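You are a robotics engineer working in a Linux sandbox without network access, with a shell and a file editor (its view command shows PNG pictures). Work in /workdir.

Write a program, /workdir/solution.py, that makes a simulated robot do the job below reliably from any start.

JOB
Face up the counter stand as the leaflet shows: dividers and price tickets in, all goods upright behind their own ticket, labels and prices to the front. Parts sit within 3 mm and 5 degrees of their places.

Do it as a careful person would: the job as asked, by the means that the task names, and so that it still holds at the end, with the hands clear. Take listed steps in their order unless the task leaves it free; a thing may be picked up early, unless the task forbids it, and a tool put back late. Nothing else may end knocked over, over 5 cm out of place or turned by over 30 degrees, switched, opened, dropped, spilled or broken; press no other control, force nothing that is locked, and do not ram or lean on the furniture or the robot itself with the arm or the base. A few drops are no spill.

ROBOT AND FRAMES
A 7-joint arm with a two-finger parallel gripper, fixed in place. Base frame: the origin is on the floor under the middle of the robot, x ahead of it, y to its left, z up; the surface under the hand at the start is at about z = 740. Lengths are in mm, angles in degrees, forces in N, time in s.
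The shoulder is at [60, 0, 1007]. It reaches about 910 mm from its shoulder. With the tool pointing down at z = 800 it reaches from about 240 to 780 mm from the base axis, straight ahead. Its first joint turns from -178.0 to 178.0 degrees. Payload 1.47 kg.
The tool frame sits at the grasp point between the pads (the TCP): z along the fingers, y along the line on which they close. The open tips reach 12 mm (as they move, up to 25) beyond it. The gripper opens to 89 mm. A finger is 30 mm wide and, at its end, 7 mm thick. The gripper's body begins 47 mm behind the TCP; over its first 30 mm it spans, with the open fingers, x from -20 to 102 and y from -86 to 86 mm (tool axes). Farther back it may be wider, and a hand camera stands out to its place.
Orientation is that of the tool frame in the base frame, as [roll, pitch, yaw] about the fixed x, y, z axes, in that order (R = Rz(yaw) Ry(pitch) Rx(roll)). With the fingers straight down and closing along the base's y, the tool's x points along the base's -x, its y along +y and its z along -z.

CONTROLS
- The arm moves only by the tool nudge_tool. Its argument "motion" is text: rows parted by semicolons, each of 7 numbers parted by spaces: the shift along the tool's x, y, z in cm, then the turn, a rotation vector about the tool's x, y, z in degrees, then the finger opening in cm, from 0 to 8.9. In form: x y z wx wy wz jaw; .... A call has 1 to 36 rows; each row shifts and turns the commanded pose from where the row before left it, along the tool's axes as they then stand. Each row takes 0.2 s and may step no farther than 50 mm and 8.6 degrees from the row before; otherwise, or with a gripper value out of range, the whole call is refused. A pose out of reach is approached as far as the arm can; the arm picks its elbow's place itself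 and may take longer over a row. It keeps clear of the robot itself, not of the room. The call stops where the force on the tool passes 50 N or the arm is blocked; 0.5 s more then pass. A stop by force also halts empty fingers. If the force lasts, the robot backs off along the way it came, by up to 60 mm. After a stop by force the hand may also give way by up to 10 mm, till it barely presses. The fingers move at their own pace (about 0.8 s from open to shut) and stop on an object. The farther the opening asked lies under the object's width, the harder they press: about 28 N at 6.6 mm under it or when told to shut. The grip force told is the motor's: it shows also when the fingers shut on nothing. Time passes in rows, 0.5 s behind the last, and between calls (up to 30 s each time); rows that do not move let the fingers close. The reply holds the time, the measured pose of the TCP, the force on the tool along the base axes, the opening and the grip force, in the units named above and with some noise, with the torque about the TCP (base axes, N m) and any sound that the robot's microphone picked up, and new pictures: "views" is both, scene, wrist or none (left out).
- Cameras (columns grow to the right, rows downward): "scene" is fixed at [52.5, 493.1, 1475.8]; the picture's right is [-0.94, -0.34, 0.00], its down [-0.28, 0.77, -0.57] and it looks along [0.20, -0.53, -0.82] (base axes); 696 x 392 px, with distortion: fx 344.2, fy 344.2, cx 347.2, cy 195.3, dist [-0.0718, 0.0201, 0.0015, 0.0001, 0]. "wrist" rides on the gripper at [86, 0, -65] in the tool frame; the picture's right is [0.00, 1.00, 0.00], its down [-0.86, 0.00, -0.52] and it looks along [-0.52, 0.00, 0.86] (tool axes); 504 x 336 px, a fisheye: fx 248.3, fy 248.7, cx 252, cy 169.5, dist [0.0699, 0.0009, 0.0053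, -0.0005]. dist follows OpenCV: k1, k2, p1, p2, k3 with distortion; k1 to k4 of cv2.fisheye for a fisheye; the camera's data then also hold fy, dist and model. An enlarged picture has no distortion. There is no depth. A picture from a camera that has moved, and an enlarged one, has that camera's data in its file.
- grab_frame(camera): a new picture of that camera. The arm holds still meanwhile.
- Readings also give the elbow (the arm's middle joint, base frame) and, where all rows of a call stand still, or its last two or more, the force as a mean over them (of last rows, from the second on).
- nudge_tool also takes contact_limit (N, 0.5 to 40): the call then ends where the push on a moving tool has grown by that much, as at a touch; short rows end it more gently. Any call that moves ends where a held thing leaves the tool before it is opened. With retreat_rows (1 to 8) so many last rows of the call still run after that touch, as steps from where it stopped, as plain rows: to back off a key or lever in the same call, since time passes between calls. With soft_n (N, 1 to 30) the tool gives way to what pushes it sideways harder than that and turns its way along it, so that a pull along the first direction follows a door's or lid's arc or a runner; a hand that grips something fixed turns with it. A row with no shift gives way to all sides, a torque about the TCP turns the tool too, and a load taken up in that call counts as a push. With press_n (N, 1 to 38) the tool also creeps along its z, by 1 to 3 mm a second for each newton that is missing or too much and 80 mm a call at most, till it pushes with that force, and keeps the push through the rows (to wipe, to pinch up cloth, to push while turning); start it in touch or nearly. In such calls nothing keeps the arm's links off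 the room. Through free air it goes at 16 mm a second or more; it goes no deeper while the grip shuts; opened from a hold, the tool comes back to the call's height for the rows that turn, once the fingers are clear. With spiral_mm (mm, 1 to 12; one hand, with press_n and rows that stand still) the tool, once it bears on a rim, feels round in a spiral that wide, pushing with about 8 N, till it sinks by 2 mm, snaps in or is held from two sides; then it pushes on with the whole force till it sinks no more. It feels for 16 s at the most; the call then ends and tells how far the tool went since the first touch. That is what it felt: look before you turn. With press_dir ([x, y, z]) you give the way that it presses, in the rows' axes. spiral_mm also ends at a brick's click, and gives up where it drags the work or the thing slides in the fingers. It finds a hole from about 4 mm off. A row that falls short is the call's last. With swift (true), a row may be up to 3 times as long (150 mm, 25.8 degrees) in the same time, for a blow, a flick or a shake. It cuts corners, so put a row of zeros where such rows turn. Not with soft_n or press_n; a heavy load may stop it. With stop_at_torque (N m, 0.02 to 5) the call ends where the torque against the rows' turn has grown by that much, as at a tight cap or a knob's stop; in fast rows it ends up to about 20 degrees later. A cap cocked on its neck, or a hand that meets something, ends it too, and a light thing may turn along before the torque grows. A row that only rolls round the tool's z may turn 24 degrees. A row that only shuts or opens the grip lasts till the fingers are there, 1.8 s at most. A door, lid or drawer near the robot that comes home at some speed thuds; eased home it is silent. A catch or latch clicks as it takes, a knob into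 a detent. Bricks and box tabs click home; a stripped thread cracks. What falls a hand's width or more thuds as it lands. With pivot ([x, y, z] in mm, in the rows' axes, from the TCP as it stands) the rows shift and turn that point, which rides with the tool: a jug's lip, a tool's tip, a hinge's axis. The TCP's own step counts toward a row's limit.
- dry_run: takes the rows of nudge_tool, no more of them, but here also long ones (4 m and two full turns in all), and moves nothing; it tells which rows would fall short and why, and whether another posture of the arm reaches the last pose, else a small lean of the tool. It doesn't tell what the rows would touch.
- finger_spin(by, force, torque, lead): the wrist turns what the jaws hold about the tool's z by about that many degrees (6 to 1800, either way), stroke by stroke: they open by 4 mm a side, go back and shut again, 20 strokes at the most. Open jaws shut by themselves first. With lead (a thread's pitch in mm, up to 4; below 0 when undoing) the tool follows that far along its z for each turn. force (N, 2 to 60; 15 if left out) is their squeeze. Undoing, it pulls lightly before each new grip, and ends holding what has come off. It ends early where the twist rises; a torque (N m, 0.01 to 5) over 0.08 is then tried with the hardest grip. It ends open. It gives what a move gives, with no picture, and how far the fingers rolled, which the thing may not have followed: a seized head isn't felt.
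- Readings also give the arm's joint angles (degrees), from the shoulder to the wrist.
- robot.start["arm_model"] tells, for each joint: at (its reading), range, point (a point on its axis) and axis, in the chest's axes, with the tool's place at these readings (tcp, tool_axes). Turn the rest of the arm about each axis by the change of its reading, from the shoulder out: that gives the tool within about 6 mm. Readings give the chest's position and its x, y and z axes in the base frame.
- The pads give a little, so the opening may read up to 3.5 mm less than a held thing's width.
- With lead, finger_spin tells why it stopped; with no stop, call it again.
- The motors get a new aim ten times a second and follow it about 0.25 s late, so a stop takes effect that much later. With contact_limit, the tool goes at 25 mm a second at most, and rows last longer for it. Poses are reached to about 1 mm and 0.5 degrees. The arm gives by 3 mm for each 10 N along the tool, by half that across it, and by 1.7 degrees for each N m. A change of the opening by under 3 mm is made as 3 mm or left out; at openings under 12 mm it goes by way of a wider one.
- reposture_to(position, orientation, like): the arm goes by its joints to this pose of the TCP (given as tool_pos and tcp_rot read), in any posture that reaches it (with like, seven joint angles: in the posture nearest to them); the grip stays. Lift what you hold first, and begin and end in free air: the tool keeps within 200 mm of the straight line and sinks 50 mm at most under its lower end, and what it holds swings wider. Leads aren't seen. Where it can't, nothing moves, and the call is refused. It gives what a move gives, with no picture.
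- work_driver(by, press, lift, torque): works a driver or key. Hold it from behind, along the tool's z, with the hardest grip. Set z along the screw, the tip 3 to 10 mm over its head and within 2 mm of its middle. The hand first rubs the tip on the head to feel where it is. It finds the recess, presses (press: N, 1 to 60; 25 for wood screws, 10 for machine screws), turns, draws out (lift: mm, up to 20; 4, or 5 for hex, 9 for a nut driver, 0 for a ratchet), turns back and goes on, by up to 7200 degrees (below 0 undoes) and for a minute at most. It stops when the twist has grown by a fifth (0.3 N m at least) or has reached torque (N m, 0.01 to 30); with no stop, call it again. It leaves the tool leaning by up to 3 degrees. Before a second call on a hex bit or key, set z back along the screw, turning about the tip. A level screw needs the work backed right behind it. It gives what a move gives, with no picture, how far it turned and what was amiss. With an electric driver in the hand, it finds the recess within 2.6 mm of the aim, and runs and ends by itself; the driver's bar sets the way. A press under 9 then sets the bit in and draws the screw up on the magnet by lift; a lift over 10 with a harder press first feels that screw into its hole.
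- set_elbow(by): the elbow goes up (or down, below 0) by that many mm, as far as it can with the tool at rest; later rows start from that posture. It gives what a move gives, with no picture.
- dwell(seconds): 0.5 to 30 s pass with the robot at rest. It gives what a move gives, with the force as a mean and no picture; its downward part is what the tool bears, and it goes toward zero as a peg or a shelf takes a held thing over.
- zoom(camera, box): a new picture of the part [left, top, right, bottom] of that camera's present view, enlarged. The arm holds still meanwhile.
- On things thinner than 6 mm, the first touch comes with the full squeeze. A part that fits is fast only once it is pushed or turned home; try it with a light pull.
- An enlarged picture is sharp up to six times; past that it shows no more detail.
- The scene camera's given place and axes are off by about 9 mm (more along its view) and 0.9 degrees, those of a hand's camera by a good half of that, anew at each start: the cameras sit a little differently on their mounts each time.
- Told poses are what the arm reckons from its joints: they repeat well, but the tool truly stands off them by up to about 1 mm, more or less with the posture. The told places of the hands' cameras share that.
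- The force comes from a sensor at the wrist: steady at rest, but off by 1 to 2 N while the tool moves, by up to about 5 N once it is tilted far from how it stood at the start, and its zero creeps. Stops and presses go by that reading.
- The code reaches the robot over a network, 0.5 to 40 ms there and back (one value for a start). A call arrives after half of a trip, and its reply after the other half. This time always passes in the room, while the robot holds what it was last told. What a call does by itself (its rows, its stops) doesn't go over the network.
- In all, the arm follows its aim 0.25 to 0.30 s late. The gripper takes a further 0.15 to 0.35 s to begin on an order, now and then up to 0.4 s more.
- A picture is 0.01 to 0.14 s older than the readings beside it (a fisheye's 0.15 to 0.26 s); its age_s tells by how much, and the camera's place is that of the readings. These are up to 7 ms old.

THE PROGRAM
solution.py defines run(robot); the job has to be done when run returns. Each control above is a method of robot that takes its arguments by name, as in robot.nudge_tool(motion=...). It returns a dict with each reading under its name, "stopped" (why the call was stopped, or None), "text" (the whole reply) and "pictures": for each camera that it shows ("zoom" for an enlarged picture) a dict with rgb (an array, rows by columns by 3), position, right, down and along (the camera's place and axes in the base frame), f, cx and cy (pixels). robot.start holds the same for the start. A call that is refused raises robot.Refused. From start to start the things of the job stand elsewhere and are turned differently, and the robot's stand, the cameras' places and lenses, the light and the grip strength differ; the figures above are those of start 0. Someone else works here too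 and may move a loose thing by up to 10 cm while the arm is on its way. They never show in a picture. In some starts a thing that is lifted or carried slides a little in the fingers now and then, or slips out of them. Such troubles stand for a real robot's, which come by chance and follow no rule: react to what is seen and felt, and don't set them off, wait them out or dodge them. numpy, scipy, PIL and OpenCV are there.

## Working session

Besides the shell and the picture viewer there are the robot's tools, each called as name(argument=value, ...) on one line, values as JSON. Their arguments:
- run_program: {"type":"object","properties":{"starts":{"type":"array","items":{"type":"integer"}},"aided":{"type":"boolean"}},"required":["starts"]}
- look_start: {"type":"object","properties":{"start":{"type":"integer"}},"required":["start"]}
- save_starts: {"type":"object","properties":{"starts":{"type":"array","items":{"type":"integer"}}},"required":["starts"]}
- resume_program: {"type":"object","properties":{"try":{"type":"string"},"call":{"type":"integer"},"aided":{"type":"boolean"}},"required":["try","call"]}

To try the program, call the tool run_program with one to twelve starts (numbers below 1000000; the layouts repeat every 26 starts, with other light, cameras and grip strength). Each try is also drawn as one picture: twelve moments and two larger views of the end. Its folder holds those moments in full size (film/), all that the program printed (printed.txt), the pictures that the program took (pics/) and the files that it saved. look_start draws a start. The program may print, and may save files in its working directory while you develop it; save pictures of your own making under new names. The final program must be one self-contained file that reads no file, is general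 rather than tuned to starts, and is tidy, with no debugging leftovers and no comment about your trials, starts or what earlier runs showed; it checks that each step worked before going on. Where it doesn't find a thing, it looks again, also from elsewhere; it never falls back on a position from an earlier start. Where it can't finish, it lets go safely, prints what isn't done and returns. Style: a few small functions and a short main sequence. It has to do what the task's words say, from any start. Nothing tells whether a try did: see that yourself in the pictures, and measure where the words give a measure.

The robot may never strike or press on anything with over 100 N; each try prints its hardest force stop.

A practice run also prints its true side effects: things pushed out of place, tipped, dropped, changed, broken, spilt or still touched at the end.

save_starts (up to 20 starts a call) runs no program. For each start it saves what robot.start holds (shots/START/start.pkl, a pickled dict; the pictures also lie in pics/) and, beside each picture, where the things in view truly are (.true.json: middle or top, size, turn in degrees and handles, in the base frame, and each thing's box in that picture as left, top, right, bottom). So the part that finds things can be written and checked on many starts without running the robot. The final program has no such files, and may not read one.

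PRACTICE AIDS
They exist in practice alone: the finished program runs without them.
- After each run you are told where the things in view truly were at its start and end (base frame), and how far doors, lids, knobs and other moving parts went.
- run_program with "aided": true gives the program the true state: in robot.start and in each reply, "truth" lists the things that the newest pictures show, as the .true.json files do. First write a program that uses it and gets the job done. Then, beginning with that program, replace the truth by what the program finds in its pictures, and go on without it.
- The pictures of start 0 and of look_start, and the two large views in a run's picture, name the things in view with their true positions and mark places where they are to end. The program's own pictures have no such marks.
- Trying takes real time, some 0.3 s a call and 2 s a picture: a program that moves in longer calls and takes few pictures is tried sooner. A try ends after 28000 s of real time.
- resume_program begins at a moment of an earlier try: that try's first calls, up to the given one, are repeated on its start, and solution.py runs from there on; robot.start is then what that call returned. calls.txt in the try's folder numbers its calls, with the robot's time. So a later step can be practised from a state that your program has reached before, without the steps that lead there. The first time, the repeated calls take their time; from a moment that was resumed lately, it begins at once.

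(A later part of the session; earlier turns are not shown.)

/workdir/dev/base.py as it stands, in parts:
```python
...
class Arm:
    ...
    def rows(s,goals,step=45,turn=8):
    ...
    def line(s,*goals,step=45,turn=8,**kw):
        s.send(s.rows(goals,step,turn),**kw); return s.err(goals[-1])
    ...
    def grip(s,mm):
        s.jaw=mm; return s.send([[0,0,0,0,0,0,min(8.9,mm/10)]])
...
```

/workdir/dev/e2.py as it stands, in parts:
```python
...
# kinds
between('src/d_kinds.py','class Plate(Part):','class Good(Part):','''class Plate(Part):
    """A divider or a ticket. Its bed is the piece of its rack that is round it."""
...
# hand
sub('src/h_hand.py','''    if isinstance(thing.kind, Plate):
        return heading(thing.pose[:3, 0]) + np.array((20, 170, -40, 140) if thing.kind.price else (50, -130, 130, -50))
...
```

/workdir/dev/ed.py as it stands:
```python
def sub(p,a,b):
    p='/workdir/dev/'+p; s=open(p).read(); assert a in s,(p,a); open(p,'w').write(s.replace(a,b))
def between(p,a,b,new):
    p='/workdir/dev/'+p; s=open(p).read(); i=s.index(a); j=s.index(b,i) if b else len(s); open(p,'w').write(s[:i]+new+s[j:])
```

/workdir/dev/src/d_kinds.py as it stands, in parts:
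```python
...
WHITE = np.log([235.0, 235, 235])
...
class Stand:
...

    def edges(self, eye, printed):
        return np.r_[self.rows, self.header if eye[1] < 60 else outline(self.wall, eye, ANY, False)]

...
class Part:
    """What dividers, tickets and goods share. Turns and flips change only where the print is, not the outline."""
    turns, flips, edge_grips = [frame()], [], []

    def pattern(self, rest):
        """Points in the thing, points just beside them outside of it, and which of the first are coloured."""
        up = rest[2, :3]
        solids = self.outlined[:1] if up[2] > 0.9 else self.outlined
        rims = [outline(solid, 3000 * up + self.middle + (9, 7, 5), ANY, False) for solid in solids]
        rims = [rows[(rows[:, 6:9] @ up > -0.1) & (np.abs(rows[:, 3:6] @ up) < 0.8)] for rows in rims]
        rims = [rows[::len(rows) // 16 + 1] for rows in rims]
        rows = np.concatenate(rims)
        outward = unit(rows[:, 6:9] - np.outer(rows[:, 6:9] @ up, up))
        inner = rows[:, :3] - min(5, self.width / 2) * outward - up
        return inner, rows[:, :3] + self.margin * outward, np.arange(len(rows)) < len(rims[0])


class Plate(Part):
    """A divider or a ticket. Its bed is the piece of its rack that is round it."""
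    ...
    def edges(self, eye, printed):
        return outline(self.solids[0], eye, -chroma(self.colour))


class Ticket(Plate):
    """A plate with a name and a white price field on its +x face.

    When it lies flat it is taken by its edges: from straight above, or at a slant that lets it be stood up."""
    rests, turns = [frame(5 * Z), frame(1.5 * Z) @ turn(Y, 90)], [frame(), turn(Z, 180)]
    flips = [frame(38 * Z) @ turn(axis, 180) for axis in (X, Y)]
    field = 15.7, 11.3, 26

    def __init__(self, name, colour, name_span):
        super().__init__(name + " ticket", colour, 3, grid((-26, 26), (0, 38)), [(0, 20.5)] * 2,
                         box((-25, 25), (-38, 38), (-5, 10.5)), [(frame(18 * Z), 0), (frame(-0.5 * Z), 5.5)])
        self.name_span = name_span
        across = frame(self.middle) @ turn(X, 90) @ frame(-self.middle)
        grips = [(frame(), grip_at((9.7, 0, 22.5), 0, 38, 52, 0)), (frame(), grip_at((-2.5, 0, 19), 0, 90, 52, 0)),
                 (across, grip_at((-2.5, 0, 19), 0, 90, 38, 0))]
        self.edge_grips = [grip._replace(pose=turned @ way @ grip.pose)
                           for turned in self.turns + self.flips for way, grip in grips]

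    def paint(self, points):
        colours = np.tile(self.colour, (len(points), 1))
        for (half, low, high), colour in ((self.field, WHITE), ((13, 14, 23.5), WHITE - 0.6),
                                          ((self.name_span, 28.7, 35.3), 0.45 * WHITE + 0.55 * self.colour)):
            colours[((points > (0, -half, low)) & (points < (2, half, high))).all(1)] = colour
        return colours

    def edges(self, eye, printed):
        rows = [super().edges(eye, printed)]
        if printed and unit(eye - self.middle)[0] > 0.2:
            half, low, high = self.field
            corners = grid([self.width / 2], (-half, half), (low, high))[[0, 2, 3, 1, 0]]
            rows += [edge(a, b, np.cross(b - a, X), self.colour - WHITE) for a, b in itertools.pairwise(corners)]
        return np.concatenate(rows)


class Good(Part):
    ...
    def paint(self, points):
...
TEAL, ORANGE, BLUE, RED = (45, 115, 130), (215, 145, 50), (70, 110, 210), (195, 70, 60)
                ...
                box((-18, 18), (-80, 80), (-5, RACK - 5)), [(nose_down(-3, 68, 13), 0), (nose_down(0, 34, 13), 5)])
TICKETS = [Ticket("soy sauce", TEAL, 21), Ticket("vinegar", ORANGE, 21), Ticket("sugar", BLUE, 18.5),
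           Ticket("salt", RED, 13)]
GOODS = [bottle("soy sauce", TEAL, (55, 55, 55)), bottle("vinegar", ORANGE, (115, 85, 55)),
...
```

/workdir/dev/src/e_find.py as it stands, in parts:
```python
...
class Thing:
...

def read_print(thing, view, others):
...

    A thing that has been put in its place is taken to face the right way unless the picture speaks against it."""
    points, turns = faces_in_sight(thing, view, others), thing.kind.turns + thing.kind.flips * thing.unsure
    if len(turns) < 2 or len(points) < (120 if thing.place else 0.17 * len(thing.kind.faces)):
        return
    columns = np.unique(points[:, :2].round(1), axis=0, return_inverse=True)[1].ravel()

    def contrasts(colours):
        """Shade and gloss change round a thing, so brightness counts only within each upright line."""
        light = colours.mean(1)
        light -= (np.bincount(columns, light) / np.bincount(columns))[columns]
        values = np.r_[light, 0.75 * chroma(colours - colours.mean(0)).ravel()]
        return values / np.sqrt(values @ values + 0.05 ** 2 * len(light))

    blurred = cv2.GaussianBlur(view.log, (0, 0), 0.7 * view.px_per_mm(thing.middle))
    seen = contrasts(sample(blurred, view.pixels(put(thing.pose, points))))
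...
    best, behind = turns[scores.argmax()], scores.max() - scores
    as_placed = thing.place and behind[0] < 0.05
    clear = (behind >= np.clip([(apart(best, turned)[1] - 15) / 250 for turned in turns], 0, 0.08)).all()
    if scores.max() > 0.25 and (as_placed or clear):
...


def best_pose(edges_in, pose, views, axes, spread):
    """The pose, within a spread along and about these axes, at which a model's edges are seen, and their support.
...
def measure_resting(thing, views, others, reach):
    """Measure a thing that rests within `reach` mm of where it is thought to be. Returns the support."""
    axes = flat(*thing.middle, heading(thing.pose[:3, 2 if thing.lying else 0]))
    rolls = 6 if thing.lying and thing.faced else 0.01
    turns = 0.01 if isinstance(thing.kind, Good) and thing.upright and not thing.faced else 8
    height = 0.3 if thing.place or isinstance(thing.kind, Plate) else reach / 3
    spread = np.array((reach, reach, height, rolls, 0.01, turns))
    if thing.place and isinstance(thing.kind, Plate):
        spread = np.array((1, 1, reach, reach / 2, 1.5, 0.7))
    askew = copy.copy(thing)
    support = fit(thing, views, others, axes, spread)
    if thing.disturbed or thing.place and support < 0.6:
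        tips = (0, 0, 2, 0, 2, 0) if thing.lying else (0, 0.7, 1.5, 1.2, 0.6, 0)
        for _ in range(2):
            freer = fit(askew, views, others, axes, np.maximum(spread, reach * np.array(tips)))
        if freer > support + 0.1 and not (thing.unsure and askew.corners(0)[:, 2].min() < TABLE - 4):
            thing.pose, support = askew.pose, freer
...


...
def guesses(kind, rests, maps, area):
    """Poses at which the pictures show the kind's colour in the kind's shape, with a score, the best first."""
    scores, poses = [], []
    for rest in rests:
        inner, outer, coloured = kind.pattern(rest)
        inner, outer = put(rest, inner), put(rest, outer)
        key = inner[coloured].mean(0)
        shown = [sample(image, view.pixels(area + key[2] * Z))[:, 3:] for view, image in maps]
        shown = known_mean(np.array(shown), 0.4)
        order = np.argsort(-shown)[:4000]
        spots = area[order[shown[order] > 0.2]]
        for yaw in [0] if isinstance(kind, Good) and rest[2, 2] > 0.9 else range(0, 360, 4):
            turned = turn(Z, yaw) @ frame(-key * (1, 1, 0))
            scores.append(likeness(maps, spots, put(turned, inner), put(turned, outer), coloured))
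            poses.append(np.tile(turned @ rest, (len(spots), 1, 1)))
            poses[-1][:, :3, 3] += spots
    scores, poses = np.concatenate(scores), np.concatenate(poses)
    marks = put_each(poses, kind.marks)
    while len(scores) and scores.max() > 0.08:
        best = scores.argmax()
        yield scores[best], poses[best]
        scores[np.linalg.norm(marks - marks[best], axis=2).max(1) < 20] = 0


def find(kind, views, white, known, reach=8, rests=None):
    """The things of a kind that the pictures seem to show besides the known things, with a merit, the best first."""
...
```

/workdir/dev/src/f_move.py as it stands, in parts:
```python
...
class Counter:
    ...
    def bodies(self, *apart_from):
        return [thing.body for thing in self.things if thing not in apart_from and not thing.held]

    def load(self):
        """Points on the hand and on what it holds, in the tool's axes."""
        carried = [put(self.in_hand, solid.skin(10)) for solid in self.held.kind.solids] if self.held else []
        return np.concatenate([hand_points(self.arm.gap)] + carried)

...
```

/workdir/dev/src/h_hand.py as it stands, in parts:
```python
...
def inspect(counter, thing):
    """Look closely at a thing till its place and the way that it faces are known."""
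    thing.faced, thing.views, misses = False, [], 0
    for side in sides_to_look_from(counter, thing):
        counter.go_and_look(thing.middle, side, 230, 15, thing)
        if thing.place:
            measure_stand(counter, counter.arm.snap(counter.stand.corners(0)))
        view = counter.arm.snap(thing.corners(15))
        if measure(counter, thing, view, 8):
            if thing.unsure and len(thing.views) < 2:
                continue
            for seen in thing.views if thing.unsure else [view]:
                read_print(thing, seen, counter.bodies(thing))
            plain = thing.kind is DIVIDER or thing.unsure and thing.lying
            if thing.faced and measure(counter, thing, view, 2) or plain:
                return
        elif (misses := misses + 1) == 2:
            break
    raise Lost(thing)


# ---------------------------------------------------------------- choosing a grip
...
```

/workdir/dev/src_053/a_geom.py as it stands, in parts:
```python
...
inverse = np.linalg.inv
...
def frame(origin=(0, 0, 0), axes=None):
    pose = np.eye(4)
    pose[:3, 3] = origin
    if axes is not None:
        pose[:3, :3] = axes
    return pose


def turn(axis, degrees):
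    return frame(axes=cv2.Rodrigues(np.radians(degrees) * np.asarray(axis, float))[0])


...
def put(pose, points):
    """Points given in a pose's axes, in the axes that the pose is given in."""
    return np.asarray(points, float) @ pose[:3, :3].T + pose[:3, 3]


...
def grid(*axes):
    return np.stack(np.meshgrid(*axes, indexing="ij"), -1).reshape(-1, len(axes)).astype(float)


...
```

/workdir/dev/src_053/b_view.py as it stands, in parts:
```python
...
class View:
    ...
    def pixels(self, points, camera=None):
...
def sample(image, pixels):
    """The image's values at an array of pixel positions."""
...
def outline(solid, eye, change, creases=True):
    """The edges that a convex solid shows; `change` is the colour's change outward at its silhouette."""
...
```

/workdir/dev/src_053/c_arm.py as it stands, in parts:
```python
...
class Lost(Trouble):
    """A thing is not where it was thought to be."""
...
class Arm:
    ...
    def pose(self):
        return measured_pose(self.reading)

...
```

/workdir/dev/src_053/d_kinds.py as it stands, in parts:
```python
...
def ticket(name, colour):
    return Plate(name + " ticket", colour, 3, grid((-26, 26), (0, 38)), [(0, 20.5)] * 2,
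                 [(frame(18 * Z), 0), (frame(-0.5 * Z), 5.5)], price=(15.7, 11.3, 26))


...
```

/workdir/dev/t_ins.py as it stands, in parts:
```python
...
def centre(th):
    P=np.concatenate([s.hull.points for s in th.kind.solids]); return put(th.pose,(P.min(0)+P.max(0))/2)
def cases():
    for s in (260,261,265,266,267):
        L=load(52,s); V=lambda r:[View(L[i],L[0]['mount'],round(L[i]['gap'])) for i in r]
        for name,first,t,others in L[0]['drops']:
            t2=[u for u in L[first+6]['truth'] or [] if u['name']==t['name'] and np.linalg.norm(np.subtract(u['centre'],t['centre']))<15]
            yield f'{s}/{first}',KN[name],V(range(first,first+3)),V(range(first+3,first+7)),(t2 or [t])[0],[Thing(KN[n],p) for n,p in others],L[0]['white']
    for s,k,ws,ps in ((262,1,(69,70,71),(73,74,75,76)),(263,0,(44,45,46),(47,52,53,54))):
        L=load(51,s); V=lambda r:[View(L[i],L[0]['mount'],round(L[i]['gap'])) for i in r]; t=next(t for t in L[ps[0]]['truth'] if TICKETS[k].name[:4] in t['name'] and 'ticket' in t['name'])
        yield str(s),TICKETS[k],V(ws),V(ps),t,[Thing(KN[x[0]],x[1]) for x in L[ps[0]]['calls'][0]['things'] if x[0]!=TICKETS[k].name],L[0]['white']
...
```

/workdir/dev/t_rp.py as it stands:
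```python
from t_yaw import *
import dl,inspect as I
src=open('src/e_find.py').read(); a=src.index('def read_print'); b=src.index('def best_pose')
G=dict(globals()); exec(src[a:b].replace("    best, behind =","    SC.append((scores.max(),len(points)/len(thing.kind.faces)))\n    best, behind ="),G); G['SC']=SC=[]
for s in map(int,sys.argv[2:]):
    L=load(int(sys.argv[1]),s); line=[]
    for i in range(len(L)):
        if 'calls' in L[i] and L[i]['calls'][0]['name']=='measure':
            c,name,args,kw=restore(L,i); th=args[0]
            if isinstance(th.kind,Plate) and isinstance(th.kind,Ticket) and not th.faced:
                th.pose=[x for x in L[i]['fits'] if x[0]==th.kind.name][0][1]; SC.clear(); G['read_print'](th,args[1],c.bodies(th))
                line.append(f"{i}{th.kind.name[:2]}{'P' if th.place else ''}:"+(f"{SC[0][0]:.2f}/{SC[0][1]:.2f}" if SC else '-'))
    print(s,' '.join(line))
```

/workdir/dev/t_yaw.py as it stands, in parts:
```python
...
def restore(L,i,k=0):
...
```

```bash
cd /workdir/dev; cat > e3.py <<'EOF'
from ed import *
sub('src/e_find.py','''    scores = np.array([seen @ contrasts(thing.kind.paint(put(inverse(turned), points))) for turned in turns])
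''','''    shifts = np.outer((0, -2.5, 2.5) if isinstance(thing.kind, Ticket) else 0, Z)
    scores = np.max([[seen @ contrasts(thing.kind.paint(put(inverse(turned), points + shift))) for turned in turns]
                     for shift in shifts], 0)
''')
sub('src/d_kinds.py','''    rests, turns = [frame(5 * Z), frame(1.5 * Z) @ turn(Y, 90)], [frame(), turn(Z, 180)]
    flips = [frame(38 * Z) @ turn(axis, 180) for axis in (X, Y)]
''','''    rests = Plate.rests + [frame(height * Z) @ turn(Y, 90) for height in (1.5, 19)]
    turns, flips = [frame(), turn(Z, 180)], [frame(38 * Z) @ turn(axis, 180) for axis in (X, Y)]
''')
sub('src/e_find.py','''        for yaw in [0] if isinstance(kind, Good) and rest[2, 2] > 0.9 else range(0, 360, 4):
''','''        period = 1 if isinstance(kind, Good) and rest[2, 2] > 0.9 else 180 if isinstance(kind, Ticket) else 360
        for yaw in range(0, period, 4):
''')
sub('src/e_find.py','if thing.place or isinstance(thing.kind, Plate) else reach / 3','if thing.place or isinstance(thing.kind, Plate) and not thing.lying else reach / 3')
sub('src/h_hand.py','''            break
    raise Lost(thing)
''','''            break
    if thing.disturbed or isinstance(thing.kind, Good):
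        raise Lost(thing)
    thing.disturbed = True
    inspect(counter, thing)
''')
sub('t_ins.py','(263,0,(44,45,46)','(263,0,(42,43,44)')
sub('t_rp.py','SC.append((scores.max(),len(points)/len(thing.kind.faces)))','SC.append((scores.max(),scores[:2].max()-scores[2:].max()))')
sub('t_rp.py','SC.clear(); ','SC.clear(); th.place=None; th.disturbed=True; ')
sub('t_rp.py','''                line.append(''','''                if SC and SC[0][0]>0.12: line.append(''')
EOF
python e3.py; export OMP_NUM_THREADS=1 OPENBLAS_NUM_THREADS=1;  python t_rp.py 51 260 261 264 265 266 267 268 269 270 271 & python t_ins.py | grep -v divider > o.txt; wait; cat o.txt
```

```text
260 39so:0.53/-0.00 46so:0.64/-0.01 48vi:0.75/0.11 55vi:0.80/0.12 57su:0.67/0.12 64su:0.72/0.09 66sa:0.71/-0.01 73sa:0.74/0.03
261 39so:0.51/0.01 46so:0.61/-0.01 48vi:0.75/0.10 57vi:0.78/0.10 58su:0.67/0.11 65su:0.71/0.07 66sa:0.68/0.00 73sa:0.73/0.02
264 39so:0.51/0.00 46so:0.65/0.07 47vi:0.12/0.12 48vi:0.76/0.13 55vi:0.80/0.15 57su:0.67/0.11 64su:0.74/0.14 65sa:0.70/-0.01 72sa:0.75/0.06
265 38so:0.51/0.02 45so:0.64/-0.02 47vi:0.77/0.12 54vi:0.80/0.12 56su:0.69/0.10 63su:0.73/0.08 65sa:0.73/0.04 72sa:0.73/0.04
266 38sa:0.72/0.02 45sa:0.74/0.03 46su:0.73/0.10 53su:0.74/0.12 55vi:0.78/0.10 62vi:0.79/0.09 64so:0.62/-0.01 71so:0.68/-0.09
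267 39sa:0.71/0.02 46sa:0.74/0.02 47su:0.12/0.12 48su:0.67/0.13 55su:0.73/0.10 57so:0.56/0.03 64so:0.64/-0.02 66vi:0.78/0.16 73vi:0.79/0.10
268 39so:0.54/-0.03 46so:0.63/-0.02 47vi:0.75/0.09 54vi:0.79/0.12 56su:0.67/0.11 65su:0.74/0.11 66sa:0.70/-0.03 73sa:0.79/0.14
269 39sa:0.71/0.01 46sa:0.73/0.04 48so:0.59/-0.01 55so:0.61/-0.00 57su:0.71/0.07 64su:0.73/0.10 65vi:0.77/0.10 72vi:0.81/0.16
270 44so:0.59/-0.00 47so:0.61/-0.00 54so:0.64/0.02 55vi:0.73/0.09 62vi:0.81/0.13 64su:0.69/0.10 71su:0.74/0.12 73sa:0.73/0.05 80sa:0.74/-0.01
271 39so:0.55/0.05 52so:0.61/-0.02 59so:0.59/-0.01 61vi:0.77/0.14 68vi:0.79/0.11 70su:0.66/0.12 77su:0.72/0.09 78sa:0.73/-0.01 87sa:0.73/-0.02
260/41 soy sau [383.0, 175.0, 766.0] -89.0 101 0.20 d29 | 0.18 d29 | 0.14 d7 | 0.12 d26 | 0.12 d7 | 0.09 d29
260/52 vinegar [307.0, 102.0, 764.0] -86.0 0 0.28 d2 | 0.24 d2 | 0.24 d3 | 0.22 d3 | 0.22 d84 | 0.18 d4
260/64 sugar t [385.0, 55.0, 757.0] -84.0 90 0.26 d239 | 0.24 d312 | 0.24 d115 | 0.23 d138 | 0.22 d187 | 0.21 d2
260/76 salt ti [420.0, 46.0, 759.0] -87.0 0 0.32 d6 | 0.29 d6 | 0.28 d6 | 0.28 d6 | 0.22 d6 | 0.21 d6
261/40 soy sau [312.0, 286.0, 764.0] -43.0 12 0.08 d175 | 0.07 d92 | 0.07 d194 | 0.07 d176 | 0.07 d216 | 0.06 d94
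261/52 vinegar [380.0, 295.0, 741.0] -75.0 90 0.29 d1 | 0.24 d1 | 0.21 d210 | 0.19 d1 | 0.19 d1 | 0.18 d167
261/64 sugar t [298.0, 398.0, 759.0] -53.0 0 0.38 d6 | 0.34 d5 | 0.24 d5 | 0.20 d6 | 0.20 d172 | 0.19 d182
265/41 soy sau [185.0, 443.0, 780.0] 143.0 180 0.30 d18 | 0.19 d16 | 0.15 d20 | 0.13 d20 | 0.11 d21 | 0.07 d49
266/41 soy sau [415.0, 306.0, 764.0] -45.0 0 0.27 d1 | 0.08 d1 | 0.06 d159
266/53 vinegar [360.0, 383.0, 778.0] -36.0 7 0.30 d16 | 0.28 d14 | 0.25 d17 | 0.19 d17 | 0.17 d149 | 0.16 d63
266/65 sugar t [406.0, 345.0, 775.0] -35.0 0 0.34 d13 | 0.32 d12 | 0.29 d13 | 0.27 d140 | 0.24 d159 | 0.21 d13
266/77 salt ti [525.0, 251.0, 763.0] -44.0 0 0.47 d1 | 0.32 d1 | 0.32 d1 | 0.32 d2 | 0.17 d25 | 0.17 d10
267/41 soy sau [325.0, 294.0, 775.0] -40.0 0 0.31 d13 | 0.13 d11 | 0.10 d13 | 0.09 d12 | 0.07 d133 | 0.07 d129
262 vinegar [353.0, 349.0, 764.0] -45.0 12 0.21 d5 | 0.20 d9 | 0.17 d12 | 0.15 d105 | 0.15 d155 | 0.14 d167
263 soy sau [283.0, 386.0, 741.0] 28.0 90 0.10 d30 | 0.07 d32 | 0.07 d29 | 0.06 d1
```

```bash
cd /workdir/dev; cat > e4.py <<'EOF'
from ed import *
between('src/e_find.py','    shifts = np.outer((0, -2.5','    best, behind','''    scores = np.array([seen @ contrasts(thing.kind.paint(put(inverse(turned), points))) for turned in turns])
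''')
sub('src/e_find.py','thing.kind.turns + thing.kind.flips * thing.unsure','thing.kind.turns')
sub('src/e_find.py','''thing.pose if as_placed else thing.pose @ best, True
''','''thing.pose if as_placed else thing.pose @ best, True
        if thing.unsure:
            read_name(thing, view)
''')
sub('src/e_find.py','def read_print(','''def read_name(ticket, view):
    """Tell a ticket's top from its foot: the end that has the name is as full of contrast as the price."""
    ends = sorted([ticket.pose, ticket.pose @ ticket.kind.flip], key=lambda pose: -pose[2, 2])
    end, price = (sample(view.log, view.pixels(put(ends[0], grid([1.5], range(-12, 13), (z - 1.5, z, z + 1.5)))))
                  .std(0).max() for z in (32.5, 20.5))
    ticket.pose = ends[0] if end > 0.2 * price else ends[1]


def read_print(''')
between('src/d_kinds.py','''        colours = np.tile(self.colour, (len(points), 1))
        for (half''','    def edges(self, eye, printed):\n        rows = [super','''        half, low, high = self.field
        field = ((points > (0, -half, low)) & (points < (2, half, high))).all(1)
        return np.where(field[:, None], 0.7 * WHITE + 0.3 * self.colour, self.colour)

''')
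sub('src/d_kinds.py','''    turns, flips = [frame(), turn(Z, 180)], [frame(38 * Z) @ turn(axis, 180) for axis in (X, Y)]
''','''    turns, flip = [frame(), turn(Z, 180)], frame(38 * Z) @ turn(X, 180)
''')
sub('src/d_kinds.py','''[grip._replace(pose=turned @ way @ grip.pose)
                           for turned in self.turns + self.flips for way, grip in grips]''','''[grip._replace(pose=turned @ flipped @ way @ grip.pose)
                           for turned in self.turns for flipped in (frame(), self.flip) for way, grip in grips]''')
sub('src/d_kinds.py',', name_span):\n        super()','):\n        super()')
sub('src/d_kinds.py','        self.name_span = name_span\n        across','        across')
sub('src/d_kinds.py','''Ticket("soy sauce", TEAL, 21), Ticket("vinegar", ORANGE, 21), Ticket("sugar", BLUE, 18.5),
           Ticket("salt", RED, 13)]''','''Ticket("soy sauce", TEAL), Ticket("vinegar", ORANGE), Ticket("sugar", BLUE), Ticket("salt", RED)]''')
sub('src/d_kinds.py',''' Turns and flips change only where the print is, not the outline."""
    turns, flips, edge_grips = [frame()], [], []''',''' Its turns change only where the print is, not the outline."""
    turns, edge_grips = [frame()], []''')
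sub('src/d_kinds.py','inner = rows[:, :3] - min(5, self.width / 2) * outward - up','inner = rows[:, :3] - min(5, self.width / 2 if up[2] > 0.9 else 5) * outward - up')
EOF
python e4.py; cat > t_rn.py <<'EOF'
from t_yaw import *
def tex(pose,view): return [sample(view.log, view.pixels(put(pose, grid([1.5], range(-12, 13), (z - 1.5, z, z + 1.5))))).std(0).max() for z in (32.5,20.5)]
R=[]
for s in map(int,sys.argv[2:]):
    L=load(int(sys.argv[1]),s)
    for i in range(len(L)):
        if 'calls' in L[i] and L[i]['calls'][0]['name']=='measure':
            c,name,args,kw=restore(L,i); th=args[0]
            if isinstance(th.kind,Ticket) and not th.faced:
                th.pose=[x for x in L[i]['fits'] if x[0]==th.kind.name][0][1]; read_print(th,args[1],c.bodies(th))
                if th.faced: R.append(tex(th.pose,args[1]))
R=np.array(R); print(len(R),np.percentile(R[:,0],(0,10,50)),np.percentile(R[:,0]/R[:,1],(0,10,50,100)))
from t_ins import cases
for tag,kind,W,V,t,known,white in cases():
    if tag in ('263','260/64'):
        for m,th in best_first(p for v in W for p in find(kind,[v],white,known))[:1]:
            th.disturbed=True; print(tag,m,measure_resting(th,V[:2],[],8),centre(th)-t['centre'])
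            for v in V:
                th.faced=False; read_print(th,v,[]); print(th.faced,th.pose[:3,2],np.array(tex(th.pose,v)),np.array(tex(th.pose@kind.flip,v)))
EOF
export OMP_NUM_THREADS=1 OPENBLAS_NUM_THREADS=1;  python t_rn.py 51 260 261 264 265 266 267 268 269 270 271 & python t_ins.py | grep -v divider > o.txt; wait; grep " 90 \| 101 " o.txt
```

```text
82 [0.3 0.4 0.6] [0.5 0.6 0.9 1.2]
260/64 0.258344531325634 0.0 [ -42.6 -234.8    7. ]
False [-0.  0.  1.] [0.  0.1] [0.5 0.4]
False [-0.  0.  1.] [0. 0.] [0. 0.]
False [-0.  0.  1.] [0. 0.] [0. 0.]
False [-0.  0.  1.] [0. 0.] [0.1 0. ]
263 0.10390689745928937 0.15642314106936112 [-17.9  -6.5  23. ]
False [0. 0. 1.] [0.1 0.1] [0.6 0.1]
False [0. 0. 1.] [0.2 0.3] [0.4 0.4]
False [0. 0. 1.] [0.6 0.5] [0.8 0.6]
False [0. 0. 1.] [0.1 0.5] [0.6 0.5]
260/41 soy sau [383.0, 175.0, 766.0] -89.0 101 0.21 d29 | 0.21 d29 | 0.18 d7 | 0.15 d2 | 0.12 d26 | 0.12 d3
260/64 sugar t [385.0, 55.0, 757.0] -84.0 90 0.26 d239 | 0.24 d312 | 0.24 d115 | 0.23 d138 | 0.22 d187 | 0.22 d2
261/52 vinegar [380.0, 295.0, 741.0] -75.0 90 0.36 d1 | 0.29 d1 | 0.25 d1 | 0.24 d1 | 0.22 d25 | 0.21 d1
263 soy sau [283.0, 386.0, 741.0] 28.0 90 0.10 d30 | 0.07 d32 | 0.07 d1 | 0.07 d29
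```

```bash
cd /workdir/dev; ls; wc -l src/*.py; diff -r src_053 src | head -400
```

```text
a.png
b.png
base.py
dl.py
e1.py
e2.py
e3.py
e4.py
ed.py
evf.py
found.pkl
lay.py
loc.py
m1.py
m2.py
m3.py
m4.py
m5.py
m6.py
m7.py
m8.py
m_scene0.png
m_wrist0.png
m_wrist1.png
mk.sh
mk_sv.py
mk_yawset.py
mont.py
o.txt
o1.txt
o2.txt
p1.py
rec.py
rect.py
sim.py
sm.py
spy.py
src
src_039
src_044
src_049
src_051
src_053
src_old
src_v21
sv
t2.py
t_ad.py
t_ask.py
t_bias.py
t_cal2.py
t_dbg.py
t_f.py
t_f2.py
t_find.py
t_held.py
t_held2.py
t_held3.py
t_held4.py
t_held5.py
t_held6.py
t_held7.py
t_held8.py
t_hue.py
t_hv.py
t_hy.py
t_in2.py
t_in3.py
t_in4.py
t_ins.py
t_joint.py
t_joint0.py
t_joint2.py
t_l2.py
t_lie.py
t_lie2.py
t_loc.py
t_map.py
t_mast.py
t_mast2.py
t_model.py
t_mount.py
t_mv.py
t_plan.py
t_rel.py
t_rn.py
t_rob.py
t_rob2.py
t_rp.py
t_rp2.py
t_rp3.py
t_rp4.py
t_rp5.py
t_rp6.py
t_s2.py
t_s73.py
t_self.py
t_seq.py
t_seq2.py
t_seq3.py
t_seq4.py
t_sl2.py
t_slide.py
t_st.py
t_start.py
t_sv.py
t_un.py
t_v.py
t_wh.py
t_white.py
t_x.py
t_yaw.py
t_yaw2.py
t_yaw3.py
t_yaw4.py
t_yaw5.py
t_yawset.py
tab.py
truth.json
v1.py
vw.py
x1.py
x2.py
x3.py
x4.py
x5.py
x6.py
x7.py
x8.py
x9.py
xa.py
xb.py
xc.py
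xd.py
xe.py
xr.py
xu.py
yawset.pkl
  164 src/a_geom.py
  189 src/b_view.py
  218 src/c_arm.py
  218 src/d_kinds.py
  264 src/e_find.py
  141 src/f_move.py
  101 src/g_survey.py
  290 src/h_hand.py
  183 src/i_job.py
 1768 total
diff -r src_053/d_kinds.py src/d_kinds.py
25c25
<     rests, turns, marks = [frame()], [0], grid((-60, 60), [40], [30])
---
>     rests, marks, edge_grips = [frame()], grid((-60, 60), [40], [30]), []
71c71,72
<     """What dividers, tickets and goods share."""
---
>     """What dividers, tickets and goods share. Its turns change only where the print is, not the outline."""
>     turns, edge_grips = [frame()], []
82c83
<         inner = rows[:, :3] - min(5, self.width / 2) * outward - up
---
>         inner = rows[:, :3] - min(5, self.width / 2 if up[2] > 0.9 else 5) * outward - up
87c88
<     """A divider, or a ticket with a white price field on its +x face."""
---
>     """A divider or a ticket. Its bed is the piece of its rack that is round it."""
90,91c91,92
<     def __init__(self, name, colour, width, corners, tips, way_in, price=None):
<         self.name, self.colour, self.width, self.price = name, np.log(colour), width, price
---
>     def __init__(self, name, colour, width, corners, tips, bed, way_in):
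>         self.name, self.colour, self.width, self.bed, self.way_in = name, np.log(colour), width, bed, way_in
94,95d94
<         self.way_in = way_in
<         self.turns = (0, 180) if price else (0,)
100a100,120
>     def edges(self, eye, printed):
>         return outline(self.solids[0], eye, -chroma(self.colour))
> 
> 
> class Ticket(Plate):
>     """A plate with a name and a white price field on its +x face.
> 
>     When it lies flat it is taken by its edges: from straight above, or at a slant that lets it be stood up."""
>     rests = Plate.rests + [frame(height * Z) @ turn(Y, 90) for height in (1.5, 19)]
>     turns, flip = [frame(), turn(Z, 180)], frame(38 * Z) @ turn(X, 180)
>     field = 15.7, 11.3, 26
> 
>     def __init__(self, name, colour):
>         super().__init__(name + " ticket", colour, 3, grid((-26, 26), (0, 38)), [(0, 20.5)] * 2,
>                          box((-25, 25), (-38, 38), (-5, 10.5)), [(frame(18 * Z), 0), (frame(-0.5 * Z), 5.5)])
>         across = frame(self.middle) @ turn(X, 90) @ frame(-self.middle)
>         grips = [(frame(), grip_at((9.7, 0, 22.5), 0, 38, 52, 0)), (frame(), grip_at((-2.5, 0, 19), 0, 90, 52, 0)),
>                  (across, grip_at((-2.5, 0, 19), 0, 90, 38, 0))]
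>         self.edge_grips = [grip._replace(pose=turned @ flipped @ way @ grip.pose)
>                            for turned in self.turns for flipped in (frame(), self.flip) for way, grip in grips]
> 
102,103c122,123
<         half, low, high = self.price
<         field = (points[:, 0] > 0) & (np.abs(points[:, 1]) < half) & (points[:, 2] > low) & (points[:, 2] < high)
---
>         half, low, high = self.field
>         field = ((points > (0, -half, low)) & (points < (2, half, high))).all(1)
107c127
<         rows = [outline(self.solids[0], eye, -chroma(self.colour))]
---
>         rows = [super().edges(eye, printed)]
109c129
<             half, low, high = self.price
---
>             half, low, high = self.field
117c137
<     turns, margin = range(0, 360, 3), 6
---
>     turns, margin = [turn(Z, angle) for angle in range(0, 360, 3)], 6
178,182d197
< def ticket(name, colour):
<     return Plate(name + " ticket", colour, 3, grid((-26, 26), (0, 38)), [(0, 20.5)] * 2,
<                  [(frame(18 * Z), 0), (frame(-0.5 * Z), 5.5)], price=(15.7, 11.3, 26))
< 
< 
191,192c206,207
<                 [(nose_down(-3, 68, 13), 0), (nose_down(0, 34, 13), 5)])
< TICKETS = [ticket("soy sauce", TEAL), ticket("vinegar", ORANGE), ticket("sugar", BLUE), ticket("salt", RED)]
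---
>                 box((-18, 18), (-80, 80), (-5, RACK - 5)), [(nose_down(-3, 68, 13), 0), (nose_down(0, 34, 13), 5)])
> TICKETS = [Ticket("soy sauce", TEAL), Ticket("vinegar", ORANGE), Ticket("sugar", BLUE), Ticket("salt", RED)]
diff -r src_053/e_find.py src/e_find.py
23a24,31
>     def lying(self):
>         return abs(self.pose[2, 2]) <= 0.8
> 
>     @property
>     def grips(self):
>         return self.kind.grips + self.kind.edge_grips * (not self.upright)
> 
>     @property
58c66
<     if isinstance(thing.kind, Plate) and thing.upright:
---
>     if isinstance(thing.kind, Plate) and not thing.lying:
71a80,87
> def read_name(ticket, view):
>     """Tell a ticket's top from its foot: the end that has the name is as full of contrast as the price."""
>     ends = sorted([ticket.pose, ticket.pose @ ticket.kind.flip], key=lambda pose: -pose[2, 2])
>     end, price = (sample(view.log, view.pixels(put(ends[0], grid([1.5], range(-12, 13), (z - 1.5, z, z + 1.5)))))
>                   .std(0).max() for z in (32.5, 20.5))
>     ticket.pose = ends[0] if end > 0.2 * price else ends[1]
> 
> 
73c89
<     """Turn the thing about its axis so that its labels or its price lie as in the picture, if that is clear.
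---
>     """Turn the thing so that its labels or its price lie as in the picture, if that is clear.
76c92
<     points, turns = faces_in_sight(thing, view, others), np.array(thing.kind.turns)
---
>     points, turns = faces_in_sight(thing, view, others), thing.kind.turns
90c106
<     scores = np.array([seen @ contrasts(thing.kind.paint(put(turn(Z, -angle), points))) for angle in turns])
---
>     scores = np.array([seen @ contrasts(thing.kind.paint(put(inverse(turned), points))) for turned in turns])
93c109
<     clear = (behind >= np.clip((np.abs(wrap(turns - best)) - 15) / 250, 0, 0.08)).all()
---
>     clear = (behind >= np.clip([(apart(best, turned)[1] - 15) / 250 for turned in turns], 0, 0.08)).all()
95c111,113
<         thing.pose, thing.faced = thing.pose @ turn(Z, 0 if as_placed else best), True
---
>         thing.pose, thing.faced = thing.pose if as_placed else thing.pose @ best, True
>         if thing.unsure:
>             read_name(thing, view)
145,146c163,164
<     axes = flat(*thing.middle, heading(thing.pose[:3, 0 if thing.upright else 2]))
<     rolls = 0.01 if thing.upright or not thing.faced else 6
---
>     axes = flat(*thing.middle, heading(thing.pose[:3, 2 if thing.lying else 0]))
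>     rolls = 6 if thing.lying and thing.faced else 0.01
148c166
<     height = 0.3 if thing.place or isinstance(thing.kind, Plate) else reach / 3
---
>     height = 0.3 if thing.place or isinstance(thing.kind, Plate) and not thing.lying else reach / 3
155c173
<         tips = (0, 0.7, 1.5, 1.2, 0.6, 0) if thing.upright else (0, 0, 2, 0, 2, 0)
---
>         tips = (0, 0, 2, 0, 2, 0) if thing.lying else (0, 0.7, 1.5, 1.2, 0.6, 0)
160c178
<     return fit_lean(thing, views, others, axes, support) if thing.unsure and len(views) > 1 else support
---
>     return fit_lean(thing, views, others, axes, support) if thing.unsure and thing.upright and len(views) > 1 else support
206c224
< def guesses(kind, maps, area):
---
> def guesses(kind, rests, maps, area):
209c227
<     for rest in kind.rests:
---
>     for rest in rests:
217c235,236
<         for yaw in [0] if isinstance(kind, Good) and rest[2, 2] > 0.9 else range(0, 360, 4):
---
>         period = 1 if isinstance(kind, Good) and rest[2, 2] > 0.9 else 180 if isinstance(kind, Ticket) else 360
>         for yaw in range(0, period, 4):
230c249
< def find(kind, views, white, known, reach=8):
---
> def find(kind, views, white, known, reach=8, rests=None):
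236c255
<     for score, pose in itertools.islice(guesses(kind, maps, search_area(known)), 7):
---
>     for score, pose in itertools.islice(guesses(kind, rests or kind.rests, maps, search_area(known)), 7):
diff -r src_053/f_move.py src/f_move.py
21a22,23
>         self.racks = []
>         self.platform = []
66c68
<         points, bodies = put_each(np.asarray(tools), points), self.bodies(*apart_from) + [self.column]
---
>         points, bodies = put_each(np.asarray(tools), points), self.bodies(*apart_from) + self.racks + [self.column]
diff -r src_053/g_survey.py src/g_survey.py
77c77
< def add_things(counter, kinds, views):
---
> def add_things(counter, kinds, views, rests=None):
81c81,82
<             counter.things += [thing for _, thing in find(kind, views, counter.white, counter.things)[:1]]
---
>             found = find(kind, views, counter.white, counter.things, rests=rests)
>             counter.things += [thing for _, thing in found[:1]]
97c98,100
<     add_things(counter, TICKETS, near + close)
---
>     add_things(counter, TICKETS, near + close, Plate.rests)
>     counter.racks = [(thing.pose, [thing.kind.bed]) for thing in counter.things if isinstance(thing.kind, Plate)]
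>     counter.platform = [np.mean([put(thing.pose, (RACK - 5) * Z) for thing in counter.of_kind(DIVIDER)],0)]
diff -r src_053/h_hand.py src/h_hand.py
52,53c52,54
<     if isinstance(thing.kind, Plate):
<         return heading(thing.pose[:3, 0]) + np.array((20, 170, -40, 140) if thing.kind.price else (50, -130, 130, -50))
---
>     if isinstance(thing.kind, Plate) and not thing.lying:
>         sides = (50, -130, 130, -50) if thing.kind is DIVIDER else (20, 170, -40, 140)
>         return heading(thing.pose[:3, 0]) + np.array(sides)
70c71,72
<             if len(thing.kind.turns) == 1 or thing.faced and measure(counter, thing, view, 2):
---
>             plain = thing.kind is DIVIDER or thing.unsure and thing.lying
>             if thing.faced and measure(counter, thing, view, 2) or plain:
74c76,79
<     raise Lost(thing)
---
>     if thing.disturbed or isinstance(thing.kind, Good):
>         raise Lost(thing)
>     thing.disturbed = True
>     inspect(counter, thing)
102c107,108
<         room = np.min([counter.room(raised(tools[some], up), points, 5, thing) for up in (0, 20, 45)], 0)
---
>         lowest = 9 * any(width == grip.width for grip in thing.kind.edge_grips)
>         room = np.min([counter.room(raised(tools[some], up), points, 5, thing) for up in (lowest, 20, 45)], 0)
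110,111c116,119
<     """Where goods have stood, and where this one is, unless other things are there."""
<     spots = counter.spots + [thing.pose[:3, 3]] * bool(thing.upright and not thing.place)
---
>     """Where goods have stood, or for a ticket the top of the dividers' rack, unless other things are there."""
>     spots = counter.platform[:1] if isinstance(thing.kind, Ticket) else []
>     if isinstance(thing.kind, Good):
>         spots = counter.spots + [thing.pose[:3, 3]] * bool(thing.upright and not thing.place)
116,119c124,129
<     """Poses in which a lying good can be laid down, with the same side up, and then be stood up with ease."""
<     lying = thing.kind.rests[1] @ frame(-thing.kind.middle) @ turn(Z, 180 - heading(thing.pose[2]))
<     poses = np.array([flat(*spot[:2] + shift, TABLE + 3, yaw) @ lying for yaw in range(0, 360, 20)
<                       for spot in free_spots(counter, thing) + [thing.middle] for shift in grid(*[(-25, 0, 25)] * 2)])
---
>     """Poses in which a thing can be laid down, with the same side up, and then be stood up with ease."""
>     same_side_up = min(thing.kind.turns, key=lambda turned: turned[0, :3] @ thing.pose[2, :3])
>     lying = thing.kind.rests[1] @ frame(-thing.kind.middle) @ same_side_up
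>     spots = free_spots(counter, thing) + [np.r_[thing.middle[:2], TABLE + 3]] * isinstance(thing.kind, Good)
>     poses = np.array([flat(*spot + shift, yaw) @ lying for yaw in range(0, 360, 20) for spot in spots
>                       for shift in grid((-25, 0, 25), (-25, 0, 25), [0])])
122c132
<     grip = min(filter(points_down, thing.kind.grips), key=lambda grip: (lying @ grip.pose)[2, 2])
---
>     grip = min(filter(points_down, thing.grips), key=lambda grip: (lying @ grip.pose)[2, 2])
129c139
<     grips = thing.kind.grips
---
>     grips = thing.grips
142c152
<     grips = thing.kind.grips
---
>     grips, spots = thing.grips, free_spots(counter, thing)
151c161
<     if np.isfinite(taking + leaving)[best] and (thing.upright or not counter.spots):
---
>     if np.isfinite(taking + leaving)[best] and (thing.upright or not spots):
153,154c163,164
<     if isinstance(thing.kind, Good):
<         standing = [flat(*spot, yaw) for spot in free_spots(counter, thing) for yaw in range(0, 360, 20)]
---
>     if spots or isinstance(thing.kind, Good):
>         standing = [flat(*spot, yaw) for spot in spots for yaw in range(0, 360, 20)]
257c267
<     if isinstance(thing.kind, Good) and not touch_down(arm, 15):
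---
>     if (isinstance(thing.kind, Good) or not move.place) and not touch_down(arm, 15):
```

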